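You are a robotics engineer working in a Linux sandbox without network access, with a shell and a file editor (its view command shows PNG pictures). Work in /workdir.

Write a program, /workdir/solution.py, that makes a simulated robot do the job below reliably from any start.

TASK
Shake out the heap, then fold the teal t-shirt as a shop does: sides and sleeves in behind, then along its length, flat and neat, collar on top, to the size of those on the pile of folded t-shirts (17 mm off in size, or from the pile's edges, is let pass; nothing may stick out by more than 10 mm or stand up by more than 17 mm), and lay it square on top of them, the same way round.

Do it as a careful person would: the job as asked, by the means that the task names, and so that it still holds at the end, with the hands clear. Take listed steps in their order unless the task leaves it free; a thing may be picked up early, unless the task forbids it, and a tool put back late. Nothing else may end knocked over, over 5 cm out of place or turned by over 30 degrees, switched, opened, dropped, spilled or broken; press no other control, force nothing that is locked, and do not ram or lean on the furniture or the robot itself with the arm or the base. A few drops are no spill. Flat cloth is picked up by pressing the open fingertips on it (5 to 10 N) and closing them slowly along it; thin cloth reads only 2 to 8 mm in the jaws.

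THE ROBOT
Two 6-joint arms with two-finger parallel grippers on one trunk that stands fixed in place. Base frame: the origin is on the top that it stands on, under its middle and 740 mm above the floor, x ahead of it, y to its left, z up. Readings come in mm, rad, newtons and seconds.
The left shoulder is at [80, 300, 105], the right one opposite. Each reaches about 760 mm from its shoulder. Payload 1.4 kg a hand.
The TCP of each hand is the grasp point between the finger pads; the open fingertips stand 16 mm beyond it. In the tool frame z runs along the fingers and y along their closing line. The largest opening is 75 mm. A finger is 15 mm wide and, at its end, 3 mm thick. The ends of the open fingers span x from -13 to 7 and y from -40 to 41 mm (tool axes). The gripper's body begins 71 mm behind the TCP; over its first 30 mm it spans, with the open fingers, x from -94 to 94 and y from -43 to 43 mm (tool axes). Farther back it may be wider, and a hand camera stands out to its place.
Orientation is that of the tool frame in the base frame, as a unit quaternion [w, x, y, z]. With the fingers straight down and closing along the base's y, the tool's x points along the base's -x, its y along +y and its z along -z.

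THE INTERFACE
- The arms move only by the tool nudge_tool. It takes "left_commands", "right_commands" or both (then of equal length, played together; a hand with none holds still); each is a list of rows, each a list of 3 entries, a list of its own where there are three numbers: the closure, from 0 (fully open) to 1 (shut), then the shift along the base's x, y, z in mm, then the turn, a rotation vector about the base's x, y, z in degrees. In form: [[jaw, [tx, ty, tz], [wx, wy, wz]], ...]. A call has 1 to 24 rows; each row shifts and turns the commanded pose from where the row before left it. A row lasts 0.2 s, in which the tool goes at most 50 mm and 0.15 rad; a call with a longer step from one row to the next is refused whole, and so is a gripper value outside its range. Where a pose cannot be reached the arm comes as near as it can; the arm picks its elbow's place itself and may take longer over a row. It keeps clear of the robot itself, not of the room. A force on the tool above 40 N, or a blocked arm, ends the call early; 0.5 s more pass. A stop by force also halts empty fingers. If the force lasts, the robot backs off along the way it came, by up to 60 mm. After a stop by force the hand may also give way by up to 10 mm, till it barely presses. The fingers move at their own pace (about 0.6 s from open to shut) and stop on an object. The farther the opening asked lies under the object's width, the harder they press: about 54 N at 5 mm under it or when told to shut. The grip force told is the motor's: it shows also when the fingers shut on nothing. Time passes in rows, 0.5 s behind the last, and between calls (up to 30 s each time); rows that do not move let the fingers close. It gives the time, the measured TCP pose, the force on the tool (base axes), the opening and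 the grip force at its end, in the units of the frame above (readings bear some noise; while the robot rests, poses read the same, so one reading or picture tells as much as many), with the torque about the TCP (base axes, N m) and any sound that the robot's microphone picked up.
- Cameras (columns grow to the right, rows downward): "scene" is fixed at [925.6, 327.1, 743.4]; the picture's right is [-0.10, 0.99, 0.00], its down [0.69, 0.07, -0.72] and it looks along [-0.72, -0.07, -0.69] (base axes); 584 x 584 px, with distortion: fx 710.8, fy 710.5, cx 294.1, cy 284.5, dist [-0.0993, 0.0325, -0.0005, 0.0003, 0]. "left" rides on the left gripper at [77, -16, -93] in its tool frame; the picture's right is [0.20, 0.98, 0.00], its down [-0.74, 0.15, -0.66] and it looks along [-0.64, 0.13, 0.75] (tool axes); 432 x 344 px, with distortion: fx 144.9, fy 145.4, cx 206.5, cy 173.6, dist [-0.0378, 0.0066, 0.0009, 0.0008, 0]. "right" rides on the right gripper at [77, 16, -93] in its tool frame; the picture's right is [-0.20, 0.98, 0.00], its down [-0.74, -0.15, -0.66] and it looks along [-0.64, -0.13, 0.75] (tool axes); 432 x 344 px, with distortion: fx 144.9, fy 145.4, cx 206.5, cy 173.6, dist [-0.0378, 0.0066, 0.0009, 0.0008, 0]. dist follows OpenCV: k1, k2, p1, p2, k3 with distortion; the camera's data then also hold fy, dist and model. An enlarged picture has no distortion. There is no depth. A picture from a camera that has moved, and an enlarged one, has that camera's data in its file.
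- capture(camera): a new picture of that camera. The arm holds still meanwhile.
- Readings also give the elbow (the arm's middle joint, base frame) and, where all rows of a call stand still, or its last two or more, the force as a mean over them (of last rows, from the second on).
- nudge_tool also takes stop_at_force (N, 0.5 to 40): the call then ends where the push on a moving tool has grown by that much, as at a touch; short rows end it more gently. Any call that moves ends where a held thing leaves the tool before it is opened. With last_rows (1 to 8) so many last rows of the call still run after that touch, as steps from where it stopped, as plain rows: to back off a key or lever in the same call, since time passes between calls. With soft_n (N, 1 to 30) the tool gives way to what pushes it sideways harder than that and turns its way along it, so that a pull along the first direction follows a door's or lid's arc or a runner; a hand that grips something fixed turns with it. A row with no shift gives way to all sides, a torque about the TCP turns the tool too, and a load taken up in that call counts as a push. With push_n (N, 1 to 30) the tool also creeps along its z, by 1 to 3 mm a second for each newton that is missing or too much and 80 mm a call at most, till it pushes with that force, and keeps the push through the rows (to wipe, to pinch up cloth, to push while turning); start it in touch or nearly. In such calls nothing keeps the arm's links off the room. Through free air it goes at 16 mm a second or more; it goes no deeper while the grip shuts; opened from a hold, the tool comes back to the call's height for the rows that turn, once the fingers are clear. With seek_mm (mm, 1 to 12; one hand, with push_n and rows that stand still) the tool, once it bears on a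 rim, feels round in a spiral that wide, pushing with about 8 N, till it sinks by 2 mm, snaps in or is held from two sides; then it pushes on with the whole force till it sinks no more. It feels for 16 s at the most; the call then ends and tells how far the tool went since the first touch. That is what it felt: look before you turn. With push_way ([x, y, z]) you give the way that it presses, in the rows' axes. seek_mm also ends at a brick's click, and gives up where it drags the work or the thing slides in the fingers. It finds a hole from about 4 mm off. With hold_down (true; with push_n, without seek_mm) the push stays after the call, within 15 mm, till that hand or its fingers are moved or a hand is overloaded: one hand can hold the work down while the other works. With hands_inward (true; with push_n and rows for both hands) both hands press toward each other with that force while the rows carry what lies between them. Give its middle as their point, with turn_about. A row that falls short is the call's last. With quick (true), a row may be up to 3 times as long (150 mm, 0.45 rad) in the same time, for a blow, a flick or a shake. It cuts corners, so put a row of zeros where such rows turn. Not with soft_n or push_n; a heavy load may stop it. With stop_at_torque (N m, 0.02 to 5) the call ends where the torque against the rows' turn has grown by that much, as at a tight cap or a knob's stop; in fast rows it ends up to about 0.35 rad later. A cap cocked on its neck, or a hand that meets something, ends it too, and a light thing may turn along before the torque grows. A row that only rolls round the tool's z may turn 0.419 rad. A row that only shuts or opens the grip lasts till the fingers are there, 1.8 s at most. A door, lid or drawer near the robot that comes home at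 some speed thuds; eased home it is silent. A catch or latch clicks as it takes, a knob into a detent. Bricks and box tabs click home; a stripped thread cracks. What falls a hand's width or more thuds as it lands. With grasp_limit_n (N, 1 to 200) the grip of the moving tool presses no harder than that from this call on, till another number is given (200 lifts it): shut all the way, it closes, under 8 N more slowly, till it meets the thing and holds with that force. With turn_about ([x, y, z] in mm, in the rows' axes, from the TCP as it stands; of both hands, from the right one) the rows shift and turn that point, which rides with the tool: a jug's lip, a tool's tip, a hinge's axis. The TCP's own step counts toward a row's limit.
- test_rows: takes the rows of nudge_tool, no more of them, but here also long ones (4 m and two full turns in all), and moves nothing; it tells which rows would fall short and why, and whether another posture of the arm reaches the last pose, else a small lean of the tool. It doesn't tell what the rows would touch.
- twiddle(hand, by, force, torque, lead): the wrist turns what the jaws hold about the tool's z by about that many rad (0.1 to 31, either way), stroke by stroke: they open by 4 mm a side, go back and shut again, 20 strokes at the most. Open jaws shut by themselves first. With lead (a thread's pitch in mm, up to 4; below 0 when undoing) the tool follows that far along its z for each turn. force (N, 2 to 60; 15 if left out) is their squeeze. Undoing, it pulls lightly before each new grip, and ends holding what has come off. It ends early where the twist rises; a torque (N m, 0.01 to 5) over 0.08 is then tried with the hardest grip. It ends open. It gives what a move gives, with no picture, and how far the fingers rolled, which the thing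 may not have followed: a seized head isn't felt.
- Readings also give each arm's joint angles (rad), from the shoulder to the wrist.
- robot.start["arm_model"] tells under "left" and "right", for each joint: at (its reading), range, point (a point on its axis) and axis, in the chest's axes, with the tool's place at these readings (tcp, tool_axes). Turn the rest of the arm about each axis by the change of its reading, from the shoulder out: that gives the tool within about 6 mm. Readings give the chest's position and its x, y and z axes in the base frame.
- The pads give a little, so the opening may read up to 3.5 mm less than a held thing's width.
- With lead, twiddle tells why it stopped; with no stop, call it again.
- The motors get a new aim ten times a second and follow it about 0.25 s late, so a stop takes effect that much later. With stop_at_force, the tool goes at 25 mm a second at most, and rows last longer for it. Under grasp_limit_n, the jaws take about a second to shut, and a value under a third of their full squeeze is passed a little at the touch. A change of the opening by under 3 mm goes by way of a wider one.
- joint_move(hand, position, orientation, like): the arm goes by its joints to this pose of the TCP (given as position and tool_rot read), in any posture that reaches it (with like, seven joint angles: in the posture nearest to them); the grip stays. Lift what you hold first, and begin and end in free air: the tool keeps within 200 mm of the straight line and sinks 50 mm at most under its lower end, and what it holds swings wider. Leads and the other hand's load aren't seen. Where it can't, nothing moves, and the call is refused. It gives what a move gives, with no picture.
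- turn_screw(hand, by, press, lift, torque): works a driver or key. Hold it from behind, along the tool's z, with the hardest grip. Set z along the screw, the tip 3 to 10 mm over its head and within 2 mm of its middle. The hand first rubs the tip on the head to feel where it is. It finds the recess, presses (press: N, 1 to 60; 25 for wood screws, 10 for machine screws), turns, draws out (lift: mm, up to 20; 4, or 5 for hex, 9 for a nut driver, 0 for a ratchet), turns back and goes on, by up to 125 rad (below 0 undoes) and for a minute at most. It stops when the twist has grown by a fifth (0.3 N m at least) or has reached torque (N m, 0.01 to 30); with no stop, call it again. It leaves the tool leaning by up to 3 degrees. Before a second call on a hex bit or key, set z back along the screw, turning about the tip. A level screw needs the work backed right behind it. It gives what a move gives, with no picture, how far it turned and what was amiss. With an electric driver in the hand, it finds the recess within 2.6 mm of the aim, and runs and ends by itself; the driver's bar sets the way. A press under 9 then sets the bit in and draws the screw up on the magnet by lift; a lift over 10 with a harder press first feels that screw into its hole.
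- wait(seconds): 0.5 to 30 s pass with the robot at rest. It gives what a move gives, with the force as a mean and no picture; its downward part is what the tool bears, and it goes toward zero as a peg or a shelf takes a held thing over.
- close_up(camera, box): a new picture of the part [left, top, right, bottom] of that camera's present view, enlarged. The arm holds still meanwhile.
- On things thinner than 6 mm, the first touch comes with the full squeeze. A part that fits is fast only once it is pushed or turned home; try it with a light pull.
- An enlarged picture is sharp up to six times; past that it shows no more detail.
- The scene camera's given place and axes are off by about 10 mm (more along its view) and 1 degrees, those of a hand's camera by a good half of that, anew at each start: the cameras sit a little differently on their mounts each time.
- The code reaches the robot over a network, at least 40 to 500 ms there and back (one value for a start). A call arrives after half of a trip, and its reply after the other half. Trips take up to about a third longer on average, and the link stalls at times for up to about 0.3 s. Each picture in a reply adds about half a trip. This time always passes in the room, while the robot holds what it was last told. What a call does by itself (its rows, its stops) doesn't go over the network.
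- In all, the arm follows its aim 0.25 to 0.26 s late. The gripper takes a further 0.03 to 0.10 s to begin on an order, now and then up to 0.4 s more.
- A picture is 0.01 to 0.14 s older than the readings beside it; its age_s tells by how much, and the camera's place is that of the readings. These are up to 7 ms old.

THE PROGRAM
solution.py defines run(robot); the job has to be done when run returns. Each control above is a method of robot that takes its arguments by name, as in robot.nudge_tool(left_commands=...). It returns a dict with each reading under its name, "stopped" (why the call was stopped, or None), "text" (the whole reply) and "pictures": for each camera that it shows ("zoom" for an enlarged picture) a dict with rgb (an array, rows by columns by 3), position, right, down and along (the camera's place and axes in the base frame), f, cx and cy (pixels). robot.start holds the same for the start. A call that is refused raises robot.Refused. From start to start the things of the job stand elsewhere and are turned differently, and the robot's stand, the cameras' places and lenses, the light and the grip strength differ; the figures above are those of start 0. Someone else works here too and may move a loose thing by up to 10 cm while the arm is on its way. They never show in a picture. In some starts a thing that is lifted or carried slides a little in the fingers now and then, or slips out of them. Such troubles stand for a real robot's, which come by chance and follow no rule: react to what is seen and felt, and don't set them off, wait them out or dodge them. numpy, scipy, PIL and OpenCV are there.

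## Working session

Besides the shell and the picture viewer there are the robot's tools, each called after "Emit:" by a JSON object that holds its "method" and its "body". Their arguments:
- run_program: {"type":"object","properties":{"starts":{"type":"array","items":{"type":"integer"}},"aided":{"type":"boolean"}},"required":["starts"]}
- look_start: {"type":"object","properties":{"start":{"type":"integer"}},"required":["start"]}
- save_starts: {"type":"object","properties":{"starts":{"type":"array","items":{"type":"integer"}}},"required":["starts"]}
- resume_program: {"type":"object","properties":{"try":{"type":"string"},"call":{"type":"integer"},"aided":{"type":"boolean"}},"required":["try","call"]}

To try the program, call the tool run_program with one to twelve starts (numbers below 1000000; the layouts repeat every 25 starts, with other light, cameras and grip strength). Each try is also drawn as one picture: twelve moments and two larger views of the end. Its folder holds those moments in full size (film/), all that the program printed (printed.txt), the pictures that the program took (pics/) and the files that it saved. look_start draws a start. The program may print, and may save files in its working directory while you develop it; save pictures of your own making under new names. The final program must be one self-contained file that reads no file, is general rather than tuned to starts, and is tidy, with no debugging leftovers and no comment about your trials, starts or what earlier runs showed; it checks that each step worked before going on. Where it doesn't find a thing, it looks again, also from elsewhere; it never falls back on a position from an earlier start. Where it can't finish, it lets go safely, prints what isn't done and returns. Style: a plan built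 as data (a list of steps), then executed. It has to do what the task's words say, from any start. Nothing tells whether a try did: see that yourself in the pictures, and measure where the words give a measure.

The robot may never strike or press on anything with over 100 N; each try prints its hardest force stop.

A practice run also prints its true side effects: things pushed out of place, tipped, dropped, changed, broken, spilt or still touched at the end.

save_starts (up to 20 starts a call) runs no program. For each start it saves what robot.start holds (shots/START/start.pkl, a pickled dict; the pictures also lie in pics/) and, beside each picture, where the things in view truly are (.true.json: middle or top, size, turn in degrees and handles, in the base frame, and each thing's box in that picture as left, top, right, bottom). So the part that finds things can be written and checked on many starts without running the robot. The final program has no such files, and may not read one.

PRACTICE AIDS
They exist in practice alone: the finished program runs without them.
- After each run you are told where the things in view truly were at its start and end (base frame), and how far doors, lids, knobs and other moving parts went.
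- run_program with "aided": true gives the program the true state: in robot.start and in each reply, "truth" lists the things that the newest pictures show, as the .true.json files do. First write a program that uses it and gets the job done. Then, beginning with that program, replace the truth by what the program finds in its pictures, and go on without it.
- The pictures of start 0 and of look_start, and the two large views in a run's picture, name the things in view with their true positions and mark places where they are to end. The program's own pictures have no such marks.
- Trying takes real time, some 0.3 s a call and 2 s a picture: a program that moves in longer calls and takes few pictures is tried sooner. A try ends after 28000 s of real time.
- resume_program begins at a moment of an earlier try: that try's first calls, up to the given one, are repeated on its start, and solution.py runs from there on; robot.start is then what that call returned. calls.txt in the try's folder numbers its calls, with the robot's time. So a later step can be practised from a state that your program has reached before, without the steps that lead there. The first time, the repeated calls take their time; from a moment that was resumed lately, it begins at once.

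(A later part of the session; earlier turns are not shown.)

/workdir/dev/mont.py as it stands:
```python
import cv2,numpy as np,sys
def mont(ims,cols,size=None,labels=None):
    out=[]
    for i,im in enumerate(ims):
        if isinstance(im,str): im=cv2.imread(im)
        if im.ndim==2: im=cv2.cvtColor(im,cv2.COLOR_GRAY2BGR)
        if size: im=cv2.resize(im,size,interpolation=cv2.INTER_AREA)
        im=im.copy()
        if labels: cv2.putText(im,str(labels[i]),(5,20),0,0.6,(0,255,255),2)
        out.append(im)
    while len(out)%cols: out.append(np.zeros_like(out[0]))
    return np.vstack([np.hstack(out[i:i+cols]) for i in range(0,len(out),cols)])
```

```bash
cd /workdir/dev; cat src/f_bench.py src/g_job.py src/h_run.py
```

```text
# ------------------------------------------------------------------ handling cloth

NEAREST, FARTHEST = 200, 590            # from its base, where a hand works well on the table


def other(hand):
    return HANDS[hand == 'left']


def resting(hand):
    return lookout(hand, -0.6 * MIRROR[hand])


def straining(hand, points, farthest=FARTHEST):
    """A cost for working at these points: small within easy reach, large beyond it."""
    toward = np.asarray(points)[..., :2] - BASE[hand][:2]
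    reach = np.linalg.norm(toward, axis=-1)
    return (np.maximum(0, reach - farthest) ** 2 + 0.002 * (reach - 400) ** 2
            + 0.5 * np.maximum(0, NEAREST - reach) ** 2 + 0.5 * np.maximum(0, 70 - toward[..., 0]) ** 2)


def abreast(poses):
    """Ways for both hands through poses (x, y, z, bearing from the right hand to the left one, span)."""
    poses = np.array(poses, float)
    across = np.array([heading(angle) * span / 2 for angle, span in poses[:, 3:]])
    return {'left': poses[:, :3] + across, 'right': poses[:, :3] - across}


def pose_of(points):
    across = points['left'] - points['right']
    return np.array([*(points['left'] + points['right']) / 2, 90 + wrap(bearing(across) - 90), np.linalg.norm(across[:2])])


class Bench:
    """The table as last seen, and the ways in which the hands pick cloth up from it and lay it down."""

    def __init__(self, robot):
        self.arms = Arms(robot)
        self.planner, self.eyes = self.arms.planner, Eyes(self.arms)
        self.top = self.pile = self.cloth = None

    def overlook(self, place):
        """Views from high up on both sides of a place."""
        yaws = {hand: math.radians(bearing(level(place) - BASE[hand])) - 0.5 * MIRROR[hand] for hand in HANDS}
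        self.arms.travel({hand: lookout(hand, np.clip(yaws[hand], -0.65, 0.65)) for hand in HANDS}, SHUT)
        if any(self.arms.holds(hand) for hand in HANDS):
            raise Trouble('cloth hangs on a finger')
        return [self.eyes.look(hand) for hand in HANDS]

    def enlarged(self, views, mask, height):
        outline = outline_of(grown(mask, 35))
        return [self.eyes.look_closely(view, np.c_[outline, np.full(len(outline), height)]) for view in views]

    def find_cloth(self, place, height=4):
        """Look at the shirt, first where it should be, and from other places until all of it is seen."""
        views = []
        for spot in (place, (400, 350), (400, -350), (400, 0)):
            views += self.overlook(spot)
            try:
                cloth = Cloth(self.eyes, views, height)
            except Trouble:
                continue
            if cloth.whole:
                close = self.enlarged(views if len(views) == 2 else self.overlook(cloth.middle), cloth.mask, height)
                self.cloth = Cloth(self.eyes, close, height)
                self.cloth = self.cloth if self.cloth.whole else cloth
                record(self, close, height)  #dev
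                return self.cloth
        raise Trouble('the shirt is not in sight')

    def find_pile(self):
        views = self.overlook(self.pile.frame.origin)
        rough = Pile(self.eyes, views, self.pile.height)
        views = self.enlarged(views, rough.mask, rough.height)
        self.pile = self.planner.pile = Pile(self.eyes, views, rough.height)
        keep('pile', views=[view.__dict__ for view in views], wood=self.eyes.wood, height=rough.height)  #dev
        return self.pile

    def lying_at(self, point):
        """The height at which cloth is pinched at this point of the table or of the pile."""
        return level(point, self.pile.height + 14 if self.pile.distance(level(point)) < -5 else 2)

    def place_for(self, angles, outline, points):
        """The frame in which the outline lies on the free table and each (hand, ahead, left, farthest) is in reach.

        The angles that it may have come with costs of their own."""
        room = signed_depth(self.top & ~grown(self.pile.mask, 20))
        origins = MAP[::5, ::5][room[::5, ::5] > 0]
        edge = np.concatenate([np.linspace(a, b, 4, endpoint=False) for a, b in zip(outline, np.roll(outline, -1, 0))])
        best = []
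        for angle, cost in angles.items():
            turn = Frame((0, 0), angle)
            cost += 0.3 * (np.maximum(0, 10 - sample(room, origins[:, None] + turn.place(edge))) ** 2).sum(1)
            for hand, ahead, left, farthest in points:
                spots = origins + turn(ahead, left)[:2]
                cost += straining(hand, spots, farthest)
                cost += 0.1 * np.maximum(0, 60 - self.pile.distance(np.c_[spots, np.zeros(len(spots))])) ** 2
            best.append((Frame(origins[cost.argmin()], angle), cost.min()))
        frame, cost = min(best, key=lambda option: option[1])
        trace('  place', _f(frame.origin[:2]), round(frame.angle), 'cost', round(cost)); mark(frame.place(outline), (255, 255, 0), True)  #dev
        return frame

    def pinch(self, grips, ways, leans=None, jaw=HALF_OPEN, force=6, rows=5, least=EMPTY, swing=30, inward=0):
        """Pinch up the cloth at the grips ({hand: (point, ridge yaw)}), in a stance that suits the ways to come.

        The hands come `inward` mm nearer to their middle while they shut."""
        arms, hands = self.arms, list(grips)
        idle = {hand: resting(hand) for hand in HANDS if hand not in grips}
        posture, cost = self.planner.best_stance(dict(arms.joints, **idle), grips, ways, leans, swing)
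        trace('  stance', round(cost), describe(posture, hands)); mark([grip[0] for grip in grips.values()])  #dev
        points = {hand: grips[hand][0] for hand in hands}
        middle = np.mean(list(points.values()), 0)
        outward = {hand: (point - middle) / (np.linalg.norm(point - middle) + 1) for hand, point in points.items()}
        high, *above = (self.planner.shifted(posture, {hand: points[hand] + apart * outward[hand] + up * UP for hand in hands})
                        for apart, up in ((25, 130), (5, 75), (0, 45), (0, 32)))
        arms.travel(high, jaw)
        self.check_unmoved(points)
        arms.play([{hand: stage[hand] for hand in hands} for stage in above])
        for extra in (0, 4):
            arms.press({hand: points[hand] for hand in hands}, force + extra)
            arms.shut({hand: -inward * outward[hand] for hand in hands}, force + extra, rows)
            hands = [hand for hand in hands if arms.opening(hand) < least]
            if not hands:
                return
            arms.play([{hand: above[-1][hand] for hand in hands}] * 2, jaw)
        raise Trouble('the fingers caught too little cloth')

    def check_unmoved(self, points):
        red = self.eyes.colours([self.eyes.look(hand) for hand in points], max(point[2] for point in points.values()))[0]
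        near = np.min([np.linalg.norm(MAP - point[:2], axis=-1) for point in points.values()], 0) < 110
        expected = red[:, near & (self.cloth.depth > 12)]
        if (np.abs(expected) < 0.05).sum() > 0.15 * np.isfinite(expected).sum() + 30:
            raise Trouble('the shirt has moved')

    def carry(self, ways, **manner):
        """Move what the hands hold, and see that they still hold it."""
        self.arms.carry(ways, **manner)
        if not all(self.arms.holds(hand) for hand in ways):
            raise Trouble('the cloth slipped out')

    def let_go(self):
        """Lower whatever hangs from the hands onto the free table, open them and raise them."""
        arms = self.arms
        arms.anchor()
        for hand in HANDS:
            if arms.tip(hand)[2] < 110:
                arms.release([hand], jaw=min(HALF_OPEN, arms.jaw[hand]))
        holding = [hand for hand in HANDS if arms.holds(hand)]
        if not holding:
            return
        middle = np.mean([arms.tip(hand) for hand in holding], 0)
        room = signed_depth(self.top & ~self.pile.mask)
        spots = MAP[room > min(190, room.max() - 10)]
        spot = level(spots[sum(straining(hand, spots) for hand in holding).argmin()])
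        if len(holding) == 2:
            span = pose_of({hand: arms.tip(hand) for hand in HANDS})[4]
            arms.carry(abreast([[*spot[:2], height, 90, span] for height in (middle[2], 50)]), 30)
        else:
            hand = holding[0]
            arms.travel({other(hand): resting(other(hand))})
            arms.travel({hand: self.planner.stance(arms.joints, {hand: (spot + 250 * UP, bearing(spot - BASE[hand]), 0)}, 30)[0][hand]})
            arms.carry({hand: [spot + 50 * UP]}, 30)
        arms.release(holding, jaw=WIDE_OPEN)
        arms.carry({hand: [arms.tip(hand) + 100 * UP] for hand in holding}, 45)
# ------------------------------------------------------------------ the job

Step = collections.namedtuple('Step', 'name needs act')     # needs() gives what act works on, or None


def distance(first, second):
    return np.linalg.norm(first[:2] - second[:2])


class Job(Bench):
    """The steps by which the shirt gets from the heap onto the pile."""

    def __init__(self, robot):
        super().__init__(robot)
        self.side = 1                   # 1 where the pile lies to the right of the free table, else -1
        self.laid = None                # the frame in which the last step left the cloth, and how many hands held it

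    def survey(self):
        views = self.eyes.calibrate()
        self.top = free_top(self.eyes, views)
        self.pile = self.planner.pile = Pile(self.eyes, views)
        self.side = 1 if self.pile.frame.origin[1] < 0 else -1
        keep('survey', top=self.top, pile=dict(self.pile.__dict__, frame=(self.pile.frame.origin, self.pile.frame.angle)), errors=self.eyes.errors, wood=self.eyes.wood)  #dev
        trace(_time.ctime(), 'pile', _f(self.pile.frame.origin), round(self.pile.frame.angle), round(self.pile.length), round(self.pile.width), self.pile.height)  #dev
        self.find_cloth(Cloth(self.eyes, views, 4).middle)

    def creases(self):
        """For the hand at the collar and the one at the hem, how far the side creases lie from the shirt's axis."""
        return dict(zip(HANDS[::self.side], (self.pile.width / 2 + V['collar'], self.pile.width / 2 + V['hem'])))

    # what the steps need to see

    def face_down(self):
        shirt = flat_shirt(self.cloth)
        return shirt if shirt and self.cloth.print is None else None

    def loose_end(self):
        """The end to hang the cloth from: of a shirt that lies face down, the sleeve that turns it over."""
        cloth, shirt = self.cloth, self.face_down()
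        if shirt:
            return cloth.outline[(shirt.local(cloth.outline) @ [0.2, self.side]).argmax()]
        last = self.laid[0].origin if self.laid else cloth.middle
        return max(cloth.ends(), key=lambda end: distance(end, last))

    def far_corners(self):
        """Two corners to spread the cloth by: its ends, or what hung lowest and the end that is farther from that."""
        cloth = self.cloth
        if self.face_down():
            return None
        if self.laid and self.laid[1] == 2:
            ahead, left = self.laid[0].local(cloth.outline).T
            lowest = cloth.outline[ahead.argmin()]
            corners = lowest, max(cloth.outline[[left.argmin(), left.argmax()]], key=lambda end: distance(end, lowest))
        else:
            corners = cloth.ends()
        return corners if distance(*corners) > 380 else None

    def hem(self):
        return None if self.face_down() else hem_of(self.cloth)

    def along_crease(self, shirt, side):
        """Grips at both ends of the crease on that side of the shirt."""
        (collar_hand, collar), (hem_hand, hem) = self.creases().items()
        spots = shirt.place(np.linspace((0, side * collar), (-450, side * hem), 226))
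        footing = self.cloth.footing(spots, shirt.angle)
        if (footing > 12).sum() < 150:
            return None
        return {collar_hand: (level(spots[footing > 5][0], 2), shirt.angle), hem_hand: (level(spots[footing > 12][-1], 2), shirt.angle)}

    def first_crease(self):
        shirt = flat_shirt(self.cloth)
        return self.along_crease(shirt, self.side) if shirt and face_up(self.cloth, shirt) else None

    def folded_side(self, sides):
        """The shirt's frame, if it lies face up with these sides folded in along their creases."""
        collar, hem = self.creases().values()
        edges = np.concatenate([np.linspace((0, side * (collar + 4)), (-450, side * (hem + 4)), 16)[2:13] for side in sides])
        shirt, misfit = self.cloth.fitted(self.laid[0], np.r_[edges, COLLAR_MARKS])
        trace('  sides?', _f(shirt.origin[:2]), round(shirt.angle), _f(misfit), _f(extent(self.cloth, shirt)), self.cloth.print is not None and _f(shirt.local(self.cloth.print)))  #dev
        neat = np.percentile(np.abs(misfit), 90) < 18 and np.ptp(extent(self.cloth, shirt)) > SHORTEST - 10
        return shirt if neat and face_up(self.cloth, shirt) else None

    def second_crease(self):
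        shirt = self.laid and self.folded_side([self.side])
        return shirt and self.along_crease(shirt, -self.side)

    def strip(self):
        return self.laid and self.folded_side([1, -1])

    def on_pile(self):
        """How the folded shirt's edges lie against the pile's, if all of them are near enough."""
        local = self.pile.frame.local(self.cloth.outline)
        beyond = np.array([-local.min(0), local.max(0)]) - [self.pile.length / 2, self.pile.width / 2]
        trace('RESULT back,right,front,left', _f(beyond.ravel()), 'pile', round(self.pile.length), round(self.pile.width), self.pile.height); mark(outline_of(self.pile.mask), (255, 128, 0), True); final_look(self)  #dev
        return beyond if np.abs(beyond).max() < 40 else None

    # the steps

    def string_out(self, end):
        """Hang the cloth from one end and lay it out in a line: its lowest corner becomes the other end."""
        hand = min(HANDS, key=lambda each: straining(each, end) + 600 * (MIRROR[each] == self.side))
        yaw = bearing(level(end) - BASE[hand])
        point = self.lying_at(self.cloth.hold_near(end, yaw))
        far_hand = other(hand)
        angles = {angle: 0.0 for angle in range(0, 360, 10) if MIRROR[hand] * heading(angle)[1] < -0.3}
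        frame = self.place_for(angles, mirrored([(20, 40), (-150, 90), (-450, 90)]),
                               [(hand, 0, 0, FARTHEST), (hand, -430, 0, FARTHEST), (far_hand, -430, 0, 560)])
        above = (level(self.cloth.middle) + frame(-400)) / 2
        reach = level(above - BASE[hand])
        above += reach * (np.clip(np.linalg.norm(reach), 300, 480) / np.linalg.norm(reach) - 1)
        lift, lay = [point + 50 * UP, above + 590 * UP], [frame(-430, 0, 490), frame(-30, 0, 50), frame(0, 0, 15)]
        self.pinch({hand: (point, yaw)}, {hand: lift}, swing=10)
        for way in (lift, lay):
            turn = bearing(way[-1] - BASE[hand]) - bearing(self.arms.tip(hand) - BASE[hand])
            self.carry({hand: way}, step=36, turn=turn)
        self.arms.release([hand])
        self.find_cloth(frame(-230))
        return frame, 1

    def hang_and_lay(self, grips, span, path, angles, outline, later, shake=False, **manner):
        """Let the cloth hang taut between both hands, and lay it down along a path of (ahead, up) in a frame.

        That frame is chosen among the angles, for the outline and for the points that the hands must reach later."""
        way = 1 if heading(next(iter(angles)))[0] > 0 else -1
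        ends = [(hand, ahead, -way * MIRROR[hand] * span / 2, farthest) for hand in HANDS
                for ahead, farthest in ((0, 620), (path[0][0], 670))]
        frame = self.place_for(angles, outline, ends + later)
        lay = np.array([[*frame(ahead, 0, up), 90 + wrap(frame.angle + 90 * way - 90), span] for ahead, up in path])
        first, last = pose_of({hand: grip[0] for hand, grip in grips.items()}), lay[0] + [0, 0, 35, 0, 0]
        lift = [first + [0, 0, 45, 0, 0]]
        for share in (0.15, 0.4, 0.7, 1):
            pose = first + (last - first) * share
            pose[:2] += (self.cloth.middle - (first[:2] + last[:2]) / 2) * 2 * share * (1 - share)
            pose[2] = last[2] * min(1, 0.25 + 1.7 * share)
            lift.append(pose)
        self.pinch(grips, abreast([*lift, *lay]), **manner)
        self.carry(abreast(lift), step=30)
        glance(self)  #dev
        taut = distance(*(fingertips(hand, self.arms.measured(hand)) for hand in HANDS))
        last[4] = lay[:, 4] = min(span, taut + 14)
        if shake:
            self.shake(last)
        self.carry(abreast(lay), step=24)
        self.arms.release(HANDS)
        self.find_cloth(frame(path[0][0] / 2))
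        return frame

    def shake(self, pose):
        still = {hand: self.arms.joints[hand] for hand in HANDS}
        raised = self.planner.route(still, abreast([pose + [0, 0, 70, 0, -10]]), 200)[0][-1]
        self.arms.play([raised, raised, still, still] * 2, quick=True)

    def shared_out(self, corners):
        """Two corners, for the left hand and the right one."""
        def cost(pair):
            crossing = max(0, abs(wrap(bearing(pair[0] - pair[1]) - 90)) - 90)
            return sum(straining(hand, corner, 630) for hand, corner in zip(HANDS, pair)) + 5 * crossing ** 2

        return min(itertools.permutations(corners), key=cost)

    def spread(self, corners):
        """Shake the cloth by two corners and lay it out toward the robot."""
        corners = self.shared_out(corners)
        yaw = bearing(corners[0] - corners[1])
        points = [self.lying_at(self.cloth.hold_near(corner, yaw)) for corner in corners]
        span = max(distance(*corners) + 10, SLEEVE_SPAN) - sum(map(distance, points, corners))
        lower_corners = [(hand, -290, MIRROR[hand] * 130, FARTHEST) for hand in HANDS]
        frame = self.hang_and_lay({hand: (point, yaw) for hand, point in zip(HANDS, points)}, span,
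                                  [(-310, 325), (-35, 45), (0, 10)], dict.fromkeys(range(140, 221, 5), 0.0),
                                  mirrored([(10, span / 2), (-100, 160), (-310, 160)]), lower_corners, shake=True)
        return frame, 2

    def spread_from_hem(self, hem):
        """Hang the shirt from the corners of its hem and lay it out with the collar toward the robot."""
        hem, half = hem
        ahead, inset, yaw, inward = (14, 28, hem.angle, 14) if V['hem_grip'] else (24, 16, hem.angle + 90, 0)
        points = self.shared_out([hem(ahead, side * (half - inset), 2) for side in (1, -1)])
        span, length = 2 * (half - inset - inward) + 8, 425 - ahead
        collar_hand, hem_hand = HANDS[::self.side]
        crease_ends = [(collar_hand, 35 - length, -90 * self.side, FARTHEST), (hem_hand, -5, -90 * self.side, 605)]
        self.hang_and_lay({hand: (point, yaw) for hand, point in zip(HANDS, points)}, span,
                          [(-length, length + 15), (-35, 45), (0, 10)], dict.fromkeys(range(-30, 31, 3), 0.0),
                          mirrored([(20, 150), (-190, 155), (-290, 190), (-length, 70)]), crease_ends, inward=inward)

    def fold_first_side(self, grips):
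        """Hang the shirt from the line of one crease and lay it down onto the side that hangs beyond it."""
        side, half = self.side, self.pile.width / 2
        span = distance(grips['left'][0], grips['right'][0]) + 14
        best = bearing([math.copysign(1, self.pile.frame.ahead[0]), side])
        angles = {best + 90 * side + turn: 1.0 * turn ** 2 for turn in range(-30, 31, 3)}
        next_crease = [(hand, 25 - 2 * half, MIRROR[hand] * span / 2, FARTHEST) for hand in HANDS]
        outline = np.array([(25, 205), (-210, 205), (-220, 0), (-280, -110), (-210, -190), (25, -215)]) * [1, side]
        frame = self.hang_and_lay(grips, span, [(-265, 320), (-250, 255), (-35, 45), (0, 8)], angles, outline, next_crease)
        return Frame(frame(25 - half, -side * (span / 2 + 30)), frame.angle - 90 * side), 0

    def fold_second_side(self, grips):
        """Lift the other crease over the shirt and lay it back, so that the side slides in behind."""
        collar_hand, hem_hand = HANDS[::self.side]
        lift, lay = {}, {}
        for hand, stretch, rise in ((collar_hand, 7, V['rise']), (hem_hand, -7, 75)):
            crease = Frame(*grips[hand])
            lift[hand], lay[hand] = ([crease(stretch, self.side * inward, up) for inward, up in way]
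                                     for way in ([(20, 30), (rise, rise)], [(rise - 20, rise - 22), (25, 32), (0, 8)]))
        self.pinch(grips, {hand: lift[hand] + lay[hand] for hand in HANDS})
        self.carry(lift, step=20)
        glance(self)  #dev
        self.carry(lay, step=15)
        self.arms.release(HANDS)
        self.find_cloth(self.laid[0](-215), 6)
        return self.laid

    def fold_onto_pile(self, shirt):
        """Lift the strip by its middle, so that it hangs doubled, and lay it on the pile with the collar's half on top."""
        pile = self.find_pile()
        way = 1 if shirt.ahead[0] < 0 else -1
        crease, top = V['crease'] - pile.length, pile.height + 20
        grips = {hand: (shirt(crease, way * MIRROR[hand] * V['half'], 3), shirt.angle + 90) for hand in HANDS}
        first = pose_of({hand: grips[hand][0] for hand in HANDS}) + [0, 0, 0, 0, 4]
        line = first[3] + wrap(pile.frame.angle - shirt.angle)
        lay = [[*pile.frame(ahead - pile.length / 2, 0, top + up), line, first[4]]
               for ahead, up in ((243, 222), (233, 200), (68, 50), (24, 18))]
        lift = [first + [0, 0, 60, 0, 0], *np.linspace(first + [0, 0, top + 222, 0, 0], lay[0], 3)]
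        leans = [0, 25 * way, 40 * way]
        self.pinch(grips, abreast(lift + lay[1:]), [0] * 4 + leans, WIDE_OPEN, 9, 12, 4.5, 60)
        self.carry(abreast(lift[:2]), step=20)
        scene_zoom(self.arms.robot, [shirt(i - 215, j, z) for i in (-150, 150) for j in (-170, 170) for z in (0, 300)])  #dev
        self.carry(abreast(lift[2:]), step=20)
        glance(self)  #dev
        self.carry(abreast(lay[1:]), step=13, leans=leans)
        trace('   ', describe(self.arms.joints)); glance(self)  #dev
        self.arms.release(HANDS, dict.fromkeys(HANDS, -45 * pile.frame.ahead + 8 * UP))
        self.find_cloth(pile.frame.origin, top + 8)

    def recover(self):
        """After a trouble: let go, and look at the shirt anew."""
        for _ in range(4):
            try:
                self.let_go()
                return self.find_cloth(self.cloth.middle)
            except Trouble as trouble:
                print('still in trouble:', trouble)
                trace('TROUBLE again', trouble)  #dev
        raise Trouble('the hands and the shirt could not be put in order')
MOST_STEPS = 30


def carry_out(job, plan):
    """Always take the latest step of the plan that the shirt is ready for; folds only in their order."""
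    taken = []
    while len(taken) < MOST_STEPS:
        latest = max(3, taken[-1] + 1 if taken else 0)
        if len(taken) > 2 and len(set(taken[-3:])) == 1 and taken[-1] > 0:
            latest = 0
        index, subject = next((i, subject) for i in range(latest, -1, -1) if (subject := plan[i].needs()) is not None)
        if plan[index].act is None:
            return True
        if out_of_time(taken, index): return False  #dev
        print(plan[index].name)
        trace('OP', plan[index].name, 'min', round((_time.time() - _T0) / 60))  #dev
        taken.append(index)
        try:
            job.laid = plan[index].act(subject)
        except Trouble as trouble:
            print('trouble:', trouble)
            trace('TROUBLE', trouble); glance(job)  #dev
            job.recover()
    return False


def run(robot):
    job = Job(robot)
    plan = [Step('string the heap out', job.loose_end, job.string_out),
            Step('shake it out by two corners', job.far_corners, job.spread),
            Step('lay it flat from its hem', job.hem, job.spread_from_hem),
            Step('fold the first side in behind', job.first_crease, job.fold_first_side),
            Step('fold the second side in behind', job.second_crease, job.fold_second_side),
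            Step('fold it along its length onto the pile', job.strip, job.fold_onto_pile),
            Step('done', job.on_pile, None)]
    try:
        job.survey()
        done = carry_out(job, plan)
    except Trouble as trouble:
        print('giving up:', trouble)
        done = False
    print('The teal shirt lies folded on the pile.' if done else 'Not done: the teal shirt is not neatly folded on the pile.')
```

```bash
cd /workdir/dev; cat mock.py replay.py tops.py vw.py; cat /tmp/res.py /tmp/pe.py /tmp/fin.py
```

```text
# kinematic stand-in that draws a flat picture of the table; only to catch slips in the code
import sys,os,glob,runpy,pickle,time; sys.path.insert(0,'/workdir/dev')
import numpy as np, cv2, math
from scipy.spatial.transform import Rotation as Rot
import built as B
from built import *
from scipy.optimize import least_squares
def jn(hand,a):
    sign=MIRROR[hand]; return np.array([sign*a[0],a[1],a[3],a[4],sign*(a[5]-math.pi/2),sign*a[6]])
class Mock:
    class Refused(Exception): pass
    def __init__(s,cloths,pile=((278,-161),134),square=False):
        s.table=((MAP[...,0]<780)&(MAP[...,1]>-410)&(MAP[...,1]<410)&(np.linalg.norm(MAP-[690,-290],axis=-1)>70)&(np.linalg.norm(MAP-[700,-140],axis=-1)>70)) if square else (MAP.sum(-1)<990)&(MAP[...,0]-MAP[...,1]<650)&(np.linalg.norm(MAP-[60,300],axis=-1)>90)&(np.linalg.norm(MAP-[150,580],axis=-1)>130)
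        s.st=pickle.load(open('/workdir/shots/8/start.pkl','rb')); s.q={h:jn(h,s.st[h+'_joint angles']) for h in HANDS}; s.jaw=dict.fromkeys(HANDS,0.); s.t=0; s.cloths=cloths; s.n=0; s.shown=-1; s.held=False
        s.p={h:chain(h,s.q[h])[:2] for h in HANDS}; s.mount={h:View(h,s.st['pictures'][h],s.q[h],75) for h in HANDS}; s.pile=Frame(*pile); s.start=s.out(); s.start['pictures']=s.st['pictures']; s.worst=99
    def out(s):
        r=dict(text='',stopped=None,time_s=round(s.t,1))
        for h in HANDS:
            q,g=s.q[h],MIRROR[h]; r[h+'_joint angles']=[g*q[0],q[1],0,q[2],q[3],g*q[4]+math.pi/2,g*q[5]]; r[h+'_opening']=round(max(75*(1-s.jaw[h]),6.5 if s.held else 0),1); r[h+'_force']=[0,0,0]
        return r
    def solve(s,h):
        p,R=s.p[h]
        def f(q): t,A,_=chain(h,q); return np.r_[t-p,200*Rot.from_matrix(A@R.T).as_rotvec()]
        s.q[h]=least_squares(f,s.q[h],method='lm').x
    def nudge_tool(s,left_commands=None,right_commands=None,quick=False,**k):
        for i in range(len(left_commands or right_commands)):
            for h,c in(('left',left_commands),('right',right_commands)):
                if not c: continue
                j,d,w=c[i]; assert len(c)<=24 and 0<=j<=1 and np.linalg.norm(d)<=50*(3 if quick else 1) and np.radians(np.linalg.norm(w))<=.15*(3 if quick else 1),(j,d,w)
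                s.p[h]=(s.p[h][0]+d,Rot.from_rotvec(w,degrees=True).as_matrix()@s.p[h][1]); s.solve(h)
                if j==1 and s.jaw[h]<1 and s.p[h][0][2]<45: s.held=True
                if j<1 and s.jaw[h]==1 and s.held: s.held=False; s.n=min(s.n+1,len(s.cloths)-1)
                s.jaw[h]=j
            s.worst=min(s.worst,gaps(*[chain(h,s.q[h])[2] for h in HANDS]).min())
        s.t+=.7+.2*len(left_commands or right_commands); return s.out()
    def joint_move(s,hand,position,orientation,like=None): s.q[hand]=jn(hand,like); s.p[hand]=chain(hand,s.q[hand])[:2]; return s.out()
    def wait(s,seconds): return s.out()
    def draw(s,h):
        d=dict(s.st['pictures'][h]); m=s.mount[h]; t,R,_=chain(h,s.q[h]); P=t+R@m.mount; A=R@m.aim; d.update(position=P,right=A[:,0],down=A[:,1],along=A[:,2])
        v,u=np.mgrid[:344,:432]; r=m.rays(np.c_[u.ravel(),v.ravel()])@A.T; r[:,2]=np.minimum(r[:,2],-1e-3); im=np.zeros((344,432,3),np.uint8)+np.uint8([150,150,150])
        def lay(mask,z,col):
            c=to_cells(P+r*((z-P[2])/r[:,2])[:,None]).reshape(344,432,2).astype(np.float32); im[cv2.remap(mask.astype(np.uint8),c,None,0)>0]=col
        lay(s.table,0,(150,110,84))
        lay(filled(s.pile.place([(-108,87),(92,87),(108,49),(100,0),(108,-49),(92,-87),(-108,-87)])),32,(230,130,70))
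        if s.shown!=s.n: s.now=s.cloths[s.n](); s.shown=s.n
        o,sun,z=s.now; lay(filled(o),z,(70,130,135))
        if sun is not None: lay(filled(sun),z,(230,215,170))
        d['rgb']=im; return d
    def capture(s,camera): return dict(pictures={camera:s.draw(camera) if camera!='scene' else s.st['pictures']['scene']})
    def close_up(s,camera,box): return dict(pictures={'zoom':s.draw(camera) if camera!='scene' else None})
def go(cloths,**k):
    os.makedirs('/tmp/mock_start8',exist_ok=True); os.chdir('/tmp/mock_start8'); os.system('rm -f *'); open('log.txt','w')
    B.calibrated=lambda views:{h:np.zeros(12) for h in HANDS}; m=Mock(cloths,**k); t=time.time(); B.run(m); print('mock ok',round(time.time()-t),'s, robot',round(m.t),'s, least gap',round(m.worst))

half=[(-430,0),(-430,155),(-195,152),(-215,200),(-110,235),(-38,124),(-25,98),(-11,70),(0,53),(-10,0)]; T=np.array(half+[(a,-b) for a,b in half[-2:0:-1]],float)
PR=np.array([(-205,50),(-105,50),(-105,-50),(-205,-50)],float)
def whole(pile,heap=(490,146),square=False):
    L={}; pf=B.Bench.place_for
    def spy(self,*a): L['f']=pf(self,*a); L['job']=self; return L['f']
    B.Bench.place_for=spy; side=1 if pile[0][1]<0 else -1
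    def st(F,poly,pr=None,z=4): return F.place(np.array(poly,float)),None if pr is None else F.place(pr),z
    def q(): f=L['f']; return st(Frame(f(25-430),f.angle+180),T,PR)
    def one():
        f=L['f']; h=T.copy(); h[:,1]=np.minimum(T[:,1]*side,92)*side; L['F']=Frame(f(25-90,-side*215),f.angle-90*side); return st(L['F'],h,PR)
    def two(): h=T.copy(); h[:,1]=np.clip(T[:,1],-92,92); return st(L['F'],h,PR)
    cl=[lambda:st(Frame(heap,0),[(-90,0),(0,110),(90,0),(0,-120)]),lambda:st(L['f'],[(15,20),(-350,80),(-480,0),(-350,-60),(15,-20)]),
        lambda:st(L['f'],[(15,240),(-60,235),(-90,155),(-330,155),(-330,-155),(-90,-155),(-60,-235),(15,-240)]),q,one,two,lambda:st(Frame(*pile),[(-110,92),(110,92),(110,-92),(-110,-92)],z=55)]
    go(cl,pile=pile,square=square); B.Bench.place_for=pf
if __name__=='__main__':
    P={'a':((278,-161),134),'b':((208,-90),138),'c':((244,-122),107),'d':((257,-171),152),'e':((230,-190),167),'s':((244,195),7)}[sys.argv[1]]
    whole(P,(163,-131) if sys.argv[1]=='s' else (490,146),sys.argv[1]=='s')
# plans one step from a saved state with the mock robot
import sys,pickle,os,glob; sys.path.insert(0,'/workdir/dev')
from mock import *
from vw import views_of
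os.makedirs('/tmp/mock_start8',exist_ok=True); os.chdir('/tmp/mock_start8')
class Stop(Exception): pass
def state(run,s,k):
    d=pickle.load(open(f'/workdir/data/{run}/{s}/k001_survey.pkl','rb')); m=Mock([lambda:None]); j=Job(m); j.top=d['top']; P=Pile.__new__(Pile); P.__dict__.update(d['pile'])
    if not hasattr(P.frame,'ahead'): P.frame=Frame(*P.frame)
    j.pile=j.planner.pile=P; j.side=1 if P.frame.origin[1]<0 else -1
    c,V_=views_of(f'/workdir/data/{run}/{s}/k{k:03d}_cloth.pkl'); j.eyes.wood=c['wood']; j.cloth=Cloth(j.eyes,V_,c['height']); j.truth=c['truth']
    j.check_unmoved=lambda p:None; j.find_pile=lambda:j.pile
    def stop(*a): raise Stop
    j.find_cloth=stop; B.glance=B.mark=B.scene_zoom=lambda *a,**k:None
    j.arms.travel({h:lookout(h,-.1*MIRROR[h]) for h in HANDS},SHUT); j.rows=[]; send=j.arms.send
    def spy(rows,quick): j.rows.append(rows); send(rows,quick)
    j.arms.send=spy
    return j
def act(f,*a):
    try: f(*a)
    except Stop: pass
if __name__=='__main__':
    j=state('050',22,7); V.update(hem_grip=0); act(j.spread_from_hem,j.hem())
    for rows in j.rows[-5:-2]:
        print()
        for r in rows:
            Q={h:r[h][0] for h in r}; b={h:chain(h,Q[h])[2] for h in Q}
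            print(*[f'{h[0]} {Q[h].round(2)} {fingertips(h,Q[h]).round()} own {own_gaps(h,b[h]).min():.0f}' for h in Q],'gap',round(gaps(*b.values()).min()))
import sys,glob,os; sys.path.insert(0,'/workdir/dev')
from mont import *
run=sys.argv[1]; S=sys.argv[2].split(','); w=int(sys.argv[3]) if len(sys.argv)>3 else 300; rows=[]
for s in S:
    d=f'/workdir/runs/{run}_start{s}'; d=d if glob.glob(d+'/top*') else f'/workdir/data/{run}/{s}'
    fs=sorted(glob.glob(d+'/top*.png')); rows.append([(cv2.imread(f)[30:330,60:440],f'{s}:{f[-7:-4]}') for f in fs])
n=int(sys.argv[4]) if len(sys.argv)>4 else max(map(len,rows)); ims=[]; lab=[]
for r in rows:
    r=r+[(np.zeros((10,10,3),np.uint8),'')]*(-len(r)%n); ims+=[a for a,b in r]; lab+=[b for a,b in r]
cv2.imwrite('/workdir/dev/m1.png',mont(ims,n,(w,int(w*300/380)),lab))
import sys,pickle,glob,json; sys.path.insert(0,'/workdir/dev')
from built import *
from mont import mont
def views_of(f):
    d=pickle.load(open(f,'rb')); V=[]
    for x in d['views']:
        v=View.__new__(View); v.__dict__=x; V.append(v)
    return d,V
def top(v,z,F,size=280,k=1.6,box=None,asp=.7):
    g=(np.mgrid[-size*k:size*k,-size*asp*k:size*asp*k]/k).transpose(1,2,0)*[-1,-1]; P=np.dstack([F.place(g),np.full(g.shape[:2],z)])
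    px,seen=v.pixels(P); im=cv2.remap(v.rgb,px,None,cv2.INTER_CUBIC)[...,::-1].copy()
    for a in range(-250,251,50): cv2.line(im,(0,int((size-a)*k)),(12,int((size-a)*k)),(0,255,255)); cv2.putText(im,str(a),(14,int((size-a)*k)+4),0,.4,(0,255,255))
    if box: cv2.rectangle(im,(int((size*asp-box[1]/2)*k),int((size-box[0]/2)*k)),(int((size*asp+box[1]/2)*k),int((size+box[0]/2)*k)),(255,255,255))
    return im
import sys,glob,json,pickle; sys.path.insert(0,'/workdir/dev')
from vw import *
run=sys.argv[1]; ims=[]; lab=[]
for s in sys.argv[2].split(','):
    D=f'/workdir/data/{run}/{s}/'; fp=sorted(glob.glob(D+'k*_pile.pkl'))[-1]; d,V_=views_of(fp); e=Eyes.__new__(Eyes); e.wood=d['wood']; P=Pile(e,V_,32)
    fs=sorted(glob.glob(D+'k*_cloth.pkl')); after=[f for f in fs if f>fp][0]
    ims.append(top(V_[1],36,P.frame,140,1.6,(229,189),.9)); lab.append(s+' pile')
    for v in views_of(after)[1]: ims.append(top(v,62,P.frame,140,1.6,(229,189),.9)); lab.append(s+' '+v.hand)
cv2.imwrite('/workdir/dev/m1.png',mont(ims,3,None,lab))
import sys,glob,json,pickle; sys.path.insert(0,'/workdir/dev')
from vw import *
R=pickle.load(open('/workdir/data/layouts.pkl','rb'))
for f in sorted(glob.glob('/workdir/data/05*/*/k*_pile.pkl')):
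    s=int(f.split('/')[-2])%25; d,V_=views_of(f); e=Eyes.__new__(Eyes); e.wood=d['wood']; p,a,_=R[s]; F=Frame(p,a); row=[]
    for z in (d['height'],24,32,40,None):
        P=Pile(e,V_,z); row.append(f'z{P.height} {F.local(P.frame.origin).round(1)} {wrap(P.frame.angle-a):.1f} {P.length:.0f}x{P.width:.0f}')
    print(f[14:],*row,sep=' | ')
import sys,pickle; sys.path.insert(0,'/workdir/dev')
from built import *
import built as B
R=pickle.load(open('/workdir/data/layouts.pkl','rb'))
def mkpile(p,a):
    P=Pile.__new__(Pile); P.frame=Frame(p,a); P.length,P.width,P.height=217,175,32; return P
def final(pile,shirt,half=55,leans=(0,25,40),verbose=False):
    pl=Planner(); pl.pile=pile
    way = 1 if shirt.ahead[0] < 0 else -1
    crease, top = - pile.length, pile.height + 20
    grips = {hand: (shirt(crease, way * MIRROR[hand] * half, 3), shirt.angle + 90) for hand in HANDS}
    first = pose_of({hand: grips[hand][0] for hand in HANDS}) + [0, 0, 0, 0, 4]
    line = first[3] + wrap(pile.frame.angle - shirt.angle)
    lay = [[*pile.frame(ahead - pile.length / 2, 0, top + up), line, first[4]] for ahead, up in ((243, 222), (233, 200), (68, 50), (24, 18))]
    lift = [first + [0, 0, 60, 0, 0], *np.linspace(first + [0, 0, top + 222, 0, 0], lay[0], 3)]
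    leans=[l*way for l in leans]
    J={h:resting(h) for h in HANDS}
    post,cost=pl.best_stance(J,grips,abreast(lift+lay[1:]),[0]*4+leans,60)
    out=[cost]; q=post
    e=max(np.linalg.norm(fingertips(h,q[h])-grips[h][0]) for h in HANDS); g=gaps(*[chain(h,q[h])[2] for h in HANDS]).min(); out+=[('pinch',round(e),round(g),describe(q))]
    for nm,ways,step,ln in(('lift',abreast(lift),30,None),('lay',abreast(lay[1:]),25,leans)):
        st,c=pl.route(q,ways,step,ln); q=st[-1]
        g=min(gaps(*[chain(h,s[h])[2] for h in HANDS]).min() for s in st); og=min(own_gaps(h,chain(h,s[h])[2]).min() for s in st for h in HANDS)
        e=max(np.linalg.norm(fingertips(h,q[h])-ways[h][-1]) for h in HANDS)
        out+=[(nm,round(c),'e',round(e),'gap',round(g),'own',round(og),describe(q))]
    return out
if __name__=='__main__':
    for s in range(25):
        p,a,_=R[s]; P=mkpile(p,a)
        sh=Frame((233,219),129) if s<24 else Frame((450,0),53)
        o=final(P,sh); print(s,p,a,round(o[0]),*o[1:],sep=' | ')
```

```bash
cd /workdir/dev; python tops.py 050 9,5,2,16,22 250 7; cp m1.png m2.png; python /tmp/res.py 050 5,9,15; for s in 9 2 16; do echo == $s; grep -E "OP|SEEN|TROUBLE|hem\?|flat\?|sides\?|RESULT|VARIANT" /workdir/data/050/$s/log.txt | cut -c1-220; done
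```

```text
== 9
VARIANT {'hem_grip': 0, 'collar': -10, 'hem': 2, 'rise': 110, 'crease': 0, 'half': 48}
SEEN k002 area 30060 mid 480,161 print None ('[[[430,198,1],[488,154,1],[455,42,1],[505,239,1]],[533,71,5]]', 0.2, 111.0)
OP string the heap out min 1
SEEN k003 area 59300 mid 390,260 print 378,272 ('[[[419,73,2],[361,198,10],[445,421,13],[342,57,2]],[390,296,2]]', 0.41, 57.0)
  hem? 163 3,2,4,-4,-26,-3,6,-12,13,-3,-20,-40,-29,-13,1,6
  hem? 163 3,2,4,-4,-26,-3,6,-12,13,-3,-20,-40,-29,-13,1,6
  hem? 163 3,2,4,-4,-26,-3,6,-12,13,-3,-20,-40,-29,-13,1,6
  hem? 163 3,2,4,-4,-26,-3,6,-12,13,-3,-20,-40,-29,-13,1,6
OP shake it out by two corners min 9
SEEN k005 area 102704 mid 327,255 print 244,305 ('[[[386,39,2],[562,278,5],[359,467,15],[130,111,5]],[315,276,2]]', 0.69, 33.0)
  hem? 159 1,1,0,-2,-5,0,3,3,2,1,0,-1,-1,0,-1,1
  flat? 306 -2,-5,1,2,-9,-3,14,24,26,13,-2,3,2,5,2,-2 -57,-9
  hem? 159 1,1,0,-2,-5,0,3,3,2,1,0,-1,-1,0,-1,1
  flat? 306 -2,-5,1,2,-9,-3,14,24,26,13,-2,3,2,5,2,-2 -57,-9
  hem? 159 1,1,0,-2,-5,0,3,3,2,1,0,-1,-1,0,-1,1
OP lay it flat from its hem min 16
SEEN k007 area 135828 mid 412,156 print 364,186 ('[[[515,-87,4],[682,155,3],[449,324,3],[251,47,1]],[257,256,2]]', 0.89, 35.0)
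  hem? 163 -1,0,0,1,-2,0,1,1,5,2,-2,-5,0,0,0,0
  flat? 415 0,-2,-1,-2,-1,1,0,2,3,1,-3,1,3,3,0,-3 -157,4
OP fold the first side in behind min 21
SEEN k009 area 106812 mid 397,86 print 320,103 ('[[[491,-142,5],[624,-21,13],[467,247,12],[353,161,1]],[238,202,2]]', 0.71, 30.0)
  sides? 217,219 133 -1,-1,-1,1,0,0,1,1,0,0,-1,-1,-1,1,-1,2,0 -435,2 -155,4
OP fold the second side in behind min 25
SEEN k011 area 72808 mid 378,54 print 328,106 ('[[[492,-141,4],[564,-78,2],[358,179,5],[359,163,1]],[246,206,2]]', 0.5, 28.0)
  sides? 224,220 133 -1,-1,-1,-1,-2,-1,0,1,2,2,1,-3,1,0,-1,0,-1,-1,-1,1,3,3,0,2,3,-5,-1,0 -433,3 -154,0
OP fold it along its length onto the pile min 28
SEEN k015 area 35780 mid 213,-92 print 253,-117 ('[[[85,-98,54],[167,7,51],[218,-45,59],[225,-45,52]],[133,-44,52]]', 0.26, 77.0)
RESULT back,right,front,left 14,3,-14,14 pile 214 173 40
== 2
VARIANT {'hem_grip': 0, 'collar': 4, 'hem': 2, 'rise': 90, 'crease': 0, 'half': 48}
SEEN k002 area 29376 mid 492,139 print None ('[[[430,198,1],[488,154,1],[455,42,1],[505,239,1]],[533,71,5]]', 0.2, 111.0)
OP string the heap out min 1
SEEN k003 area 47596 mid 396,227 print 422,251 ('[[[322,122,2],[373,173,2],[420,435,18],[339,44,1]],[392,278,2]]', 0.35, 42.0)
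  hem? 139 12,24,1,-19,-17,1,1,-20,46,23,1,-17,-33,-21,-10,0
  hem? 139 12,24,1,-19,-17,1,1,-20,46,23,1,-17,-33,-21,-10,0
  hem? 139 12,24,1,-19,-17,1,1,-20,46,23,1,-17,-33,-21,-10,0
  hem? 139 12,24,1,-19,-17,1,1,-20,46,23,1,-17,-33,-21,-10,0
OP shake it out by two corners min 9
SEEN k005 area 45016 mid 254,251 print 263,271 ('[[[191,72,2],[231,177,1],[347,450,16],[129,82,1]],[280,267,2]]', 0.31, 40.0)
  hem? 137 8,15,0,-11,-24,0,-2,-25,45,23,1,-20,-37,-25,-13,-2
  hem? 137 8,15,0,-11,-24,0,-2,-25,45,23,1,-20,-37,-25,-13,-2
  hem? 137 8,15,0,-11,-24,0,-2,-25,45,23,1,-20,-37,-25,-13,-2
  hem? 137 8,15,0,-11,-24,0,-2,-25,45,23,1,-20,-37,-25,-13,-2
OP shake it out by two corners min 17
SEEN k007 area 68568 mid 272,219 print None ('[[[197,24,2],[422,165,2],[337,436,14],[199,38,1]],[343,250,2]]', 0.47, 32.0)
  hem? 147 0,1,-2,-2,-2,-2,3,-3,3,0,-3,-6,0,1,-1,0
  flat? 255 0,-10,-7,5,-4,0,-1,1,37,21,-74,-39,-2,18,-3,-26 False
  hem? 147 0,1,-2,-2,-2,-2,3,-3,3,0,-3,-6,0,1,-1,0
  flat? 255 0,-10,-7,5,-4,0,-1,1,37,21,-74,-39,-2,18,-3,-26 False
  hem? 147 0,1,-2,-2,-2,-2,3,-3,3,0,-3,-6,0,1,-1,0
OP lay it flat from its hem min 23
SEEN k009 area 85792 mid 462,95 print None ('[[[504,-108,2],[644,138,3],[369,311,1],[502,-89,2]],[324,85,10]]', 0.6, 48.0)
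  hem? 153 0,2,-2,0,-4,1,2,2,6,2,-1,-2,-1,0,0,0
  flat? 307 -1,-25,-36,13,0,0,-43,-48,51,33,0,2,1,7,2,-5 False
  hem? 153 0,2,-2,0,-4,1,2,2,6,2,-1,-2,-1,0,0,0
  flat? 307 -1,-25,-36,13,0,0,-43,-48,51,33,0,2,1,7,2,-5 False
  hem? 153 0,2,-2,0,-4,1,2,2,6,2,-1,-2,-1,0,0,0
OP lay it flat from its hem min 27
SEEN k011 area 88880 mid 456,98 print None ('[[[502,-107,5],[655,142,9],[411,293,1],[493,-88,6]],[316,83,2]]', 0.61, 36.0)
  hem? 163 1,1,0,-2,-1,-1,0,1,-3,3,4,-4,0,2,-5,0
  flat? 315 1,2,11,-33,-22,-6,27,20,-39,-30,1,-1,-5,-4,1,3 False
  hem? 163 1,1,0,-2,-1,-1,0,1,-3,3,4,-4,0,2,-5,0
  flat? 315 1,2,11,-33,-22,-6,27,20,-39,-30,1,-1,-5,-4,1,3 False
  hem? 163 1,1,0,-2,-1,-1,0,1,-3,3,4,-4,0,2,-5,0
OP lay it flat from its hem min 31
SEEN k013 area 114900 mid 440,83 print None ('[[[473,319,2],[655,170,14],[490,-73,28],[217,142,1]],[329,-61,26]]', 0.78, 36.0)
  hem? 141 -9,-7,0,11,-7,-2,2,7,3,1,-2,-3,7,3,-2,-8
  flat? 384 -1,-2,4,-5,-12,-9,4,3,-1,1,-7,-1,5,9,3,-1 False
== 16
VARIANT {'hem_grip': 1, 'collar': -3, 'hem': 2, 'rise': 110, 'crease': 0, 'half': 60}
SEEN k002 area 29696 mid 485,145 print None ('[[[430,198,1],[488,154,1],[455,42,1],[505,239,1]],[533,71,5]]', 0.2, 111.0)
OP string the heap out min 1
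SEEN k003 area 56052 mid 391,247 print None ('[[[386,272,3],[327,63,4],[393,88,1],[395,381,7]],[410,301,2]]', 0.38, 38.0)
  hem? 167 2,-1,-4,-10,5,0,-14,-27,32,14,-1,-18,-10,-6,2,5
  hem? 167 2,-1,-4,-10,5,0,-14,-27,32,14,-1,-18,-10,-6,2,5
  hem? 167 2,-1,-4,-10,5,0,-14,-27,32,14,-1,-18,-10,-6,2,5
  hem? 167 2,-1,-4,-10,5,0,-14,-27,32,14,-1,-18,-10,-6,2,5
OP shake it out by two corners min 8
SEEN k005 area 96100 mid 346,255 print 353,302 ('[[[362,209,2],[109,121,2],[434,59,13],[392,409,1]],[504,299,2]]', 0.63, 34.0)
  hem? 164 0,1,1,-1,2,1,-3,-9,24,7,-8,-24,-30,-13,0,-1
  hem? 164 0,1,1,-1,2,1,-3,-9,24,7,-8,-24,-30,-13,0,-1
  hem? 164 0,1,1,-1,2,1,-3,-9,24,7,-8,-24,-30,-13,0,-1
  hem? 164 0,1,1,-1,2,1,-3,-9,24,7,-8,-24,-30,-13,0,-1
OP shake it out by two corners min 14
SEEN k007 area 100812 mid 343,213 print None ('[[[551,288,6],[430,1,2],[146,53,18],[322,382,14]],[320,240,6]]', 0.69, 30.0)
  hem? 156 1,1,1,0,2,1,-1,-3,4,1,-3,-7,-2,-2,0,2
  flat? 307 -2,-8,0,4,-7,-1,14,25,29,17,2,-1,-1,3,1,-5 False
  hem? 156 1,1,1,0,2,1,-1,-3,4,1,-3,-7,-2,-2,0,2
  flat? 307 -2,-8,0,4,-7,-1,14,25,29,17,2,-1,-1,3,1,-5 False
  hem? 156 1,1,1,0,2,1,-1,-3,4,1,-3,-7,-2,-2,0,2
OP lay it flat from its hem min 20
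SEEN k009 area 128552 mid 430,146 print None ('[[[691,166,3],[524,-67,2],[295,74,1],[371,326,14]],[251,237,2]]', 0.86, 31.0)
  hem? 148 0,0,-1,0,-6,-2,3,6,2,0,0,-2,2,0,-1,-1
  flat? 427 -1,2,2,-2,-1,1,1,0,0,0,-4,1,4,4,1,-1 False
  hem? 148 0,0,-1,0,-6,-2,3,6,2,0,0,-2,2,0,-1,-1
  flat? 427 -1,2,2,-2,-1,1,1,0,0,0,-4,1,4,4,1,-1 False
  hem? 148 0,0,-1,0,-6,-2,3,6,2,0,0,-2,2,0,-1,-1
  flat? 427 -1,2,2,-2,-1,1,1,0,0,0,-4,1,4,4,1,-1 False
  hem? 148 0,0,-1,0,-6,-2,3,6,2,0,0,-2,2,0,-1,-1
  flat? 427 -1,2,2,-2,-1,1,1,0,0,0,-4,1,4,4,1,-1 False
OP string the heap out min 24
SEEN k010 area 54180 mid 402,276 print None ('[[[410,98,5],[476,118,36],[439,357,13],[391,147,4]],[329,375,2]]', 0.38, 54.0)
  hem? 166 17,12,2,-2,-16,-3,3,-4,22,1,-1,-3,-18,-19,-8,8
  hem? 166 17,12,2,-2,-16,-3,3,-4,22,1,-1,-3,-18,-19,-8,8
  hem? 166 17,12,2,-2,-16,-3,3,-4,22,1,-1,-3,-18,-19,-8,8
  hem? 166 17,12,2,-2,-16,-3,3,-4,22,1,-1,-3,-18,-19,-8,8
  hem? 166 17,12,2,-2,-16,-3,3,-4,22,1,-1,-3,-18,-19,-8,8
OP string the heap out min 27
SEEN k011 area 40208 mid 365,303 print None ('[[[432,437,33],[397,401,1],[433,233,1],[417,160,1]],[341,261,2]]', 0.29, 68.0)
  hem? 160 3,0,-8,-15,2,19,9,-11,-2,4,6,0,-11,3,1,2
  hem? 160 3,0,-8,-15,2,19,9,-11,-2,4,6,0,-11,3,1,2
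  hem? 160 3,0,-8,-15,2,19,9,-11,-2,4,6,0,-11,3,1,2
  hem? 160 3,0,-8,-15,2,19,9,-11,-2,4,6,0,-11,3,1,2
  hem? 160 3,0,-8,-15,2,19,9,-11,-2,4,6,0,-11,3,1,2
```

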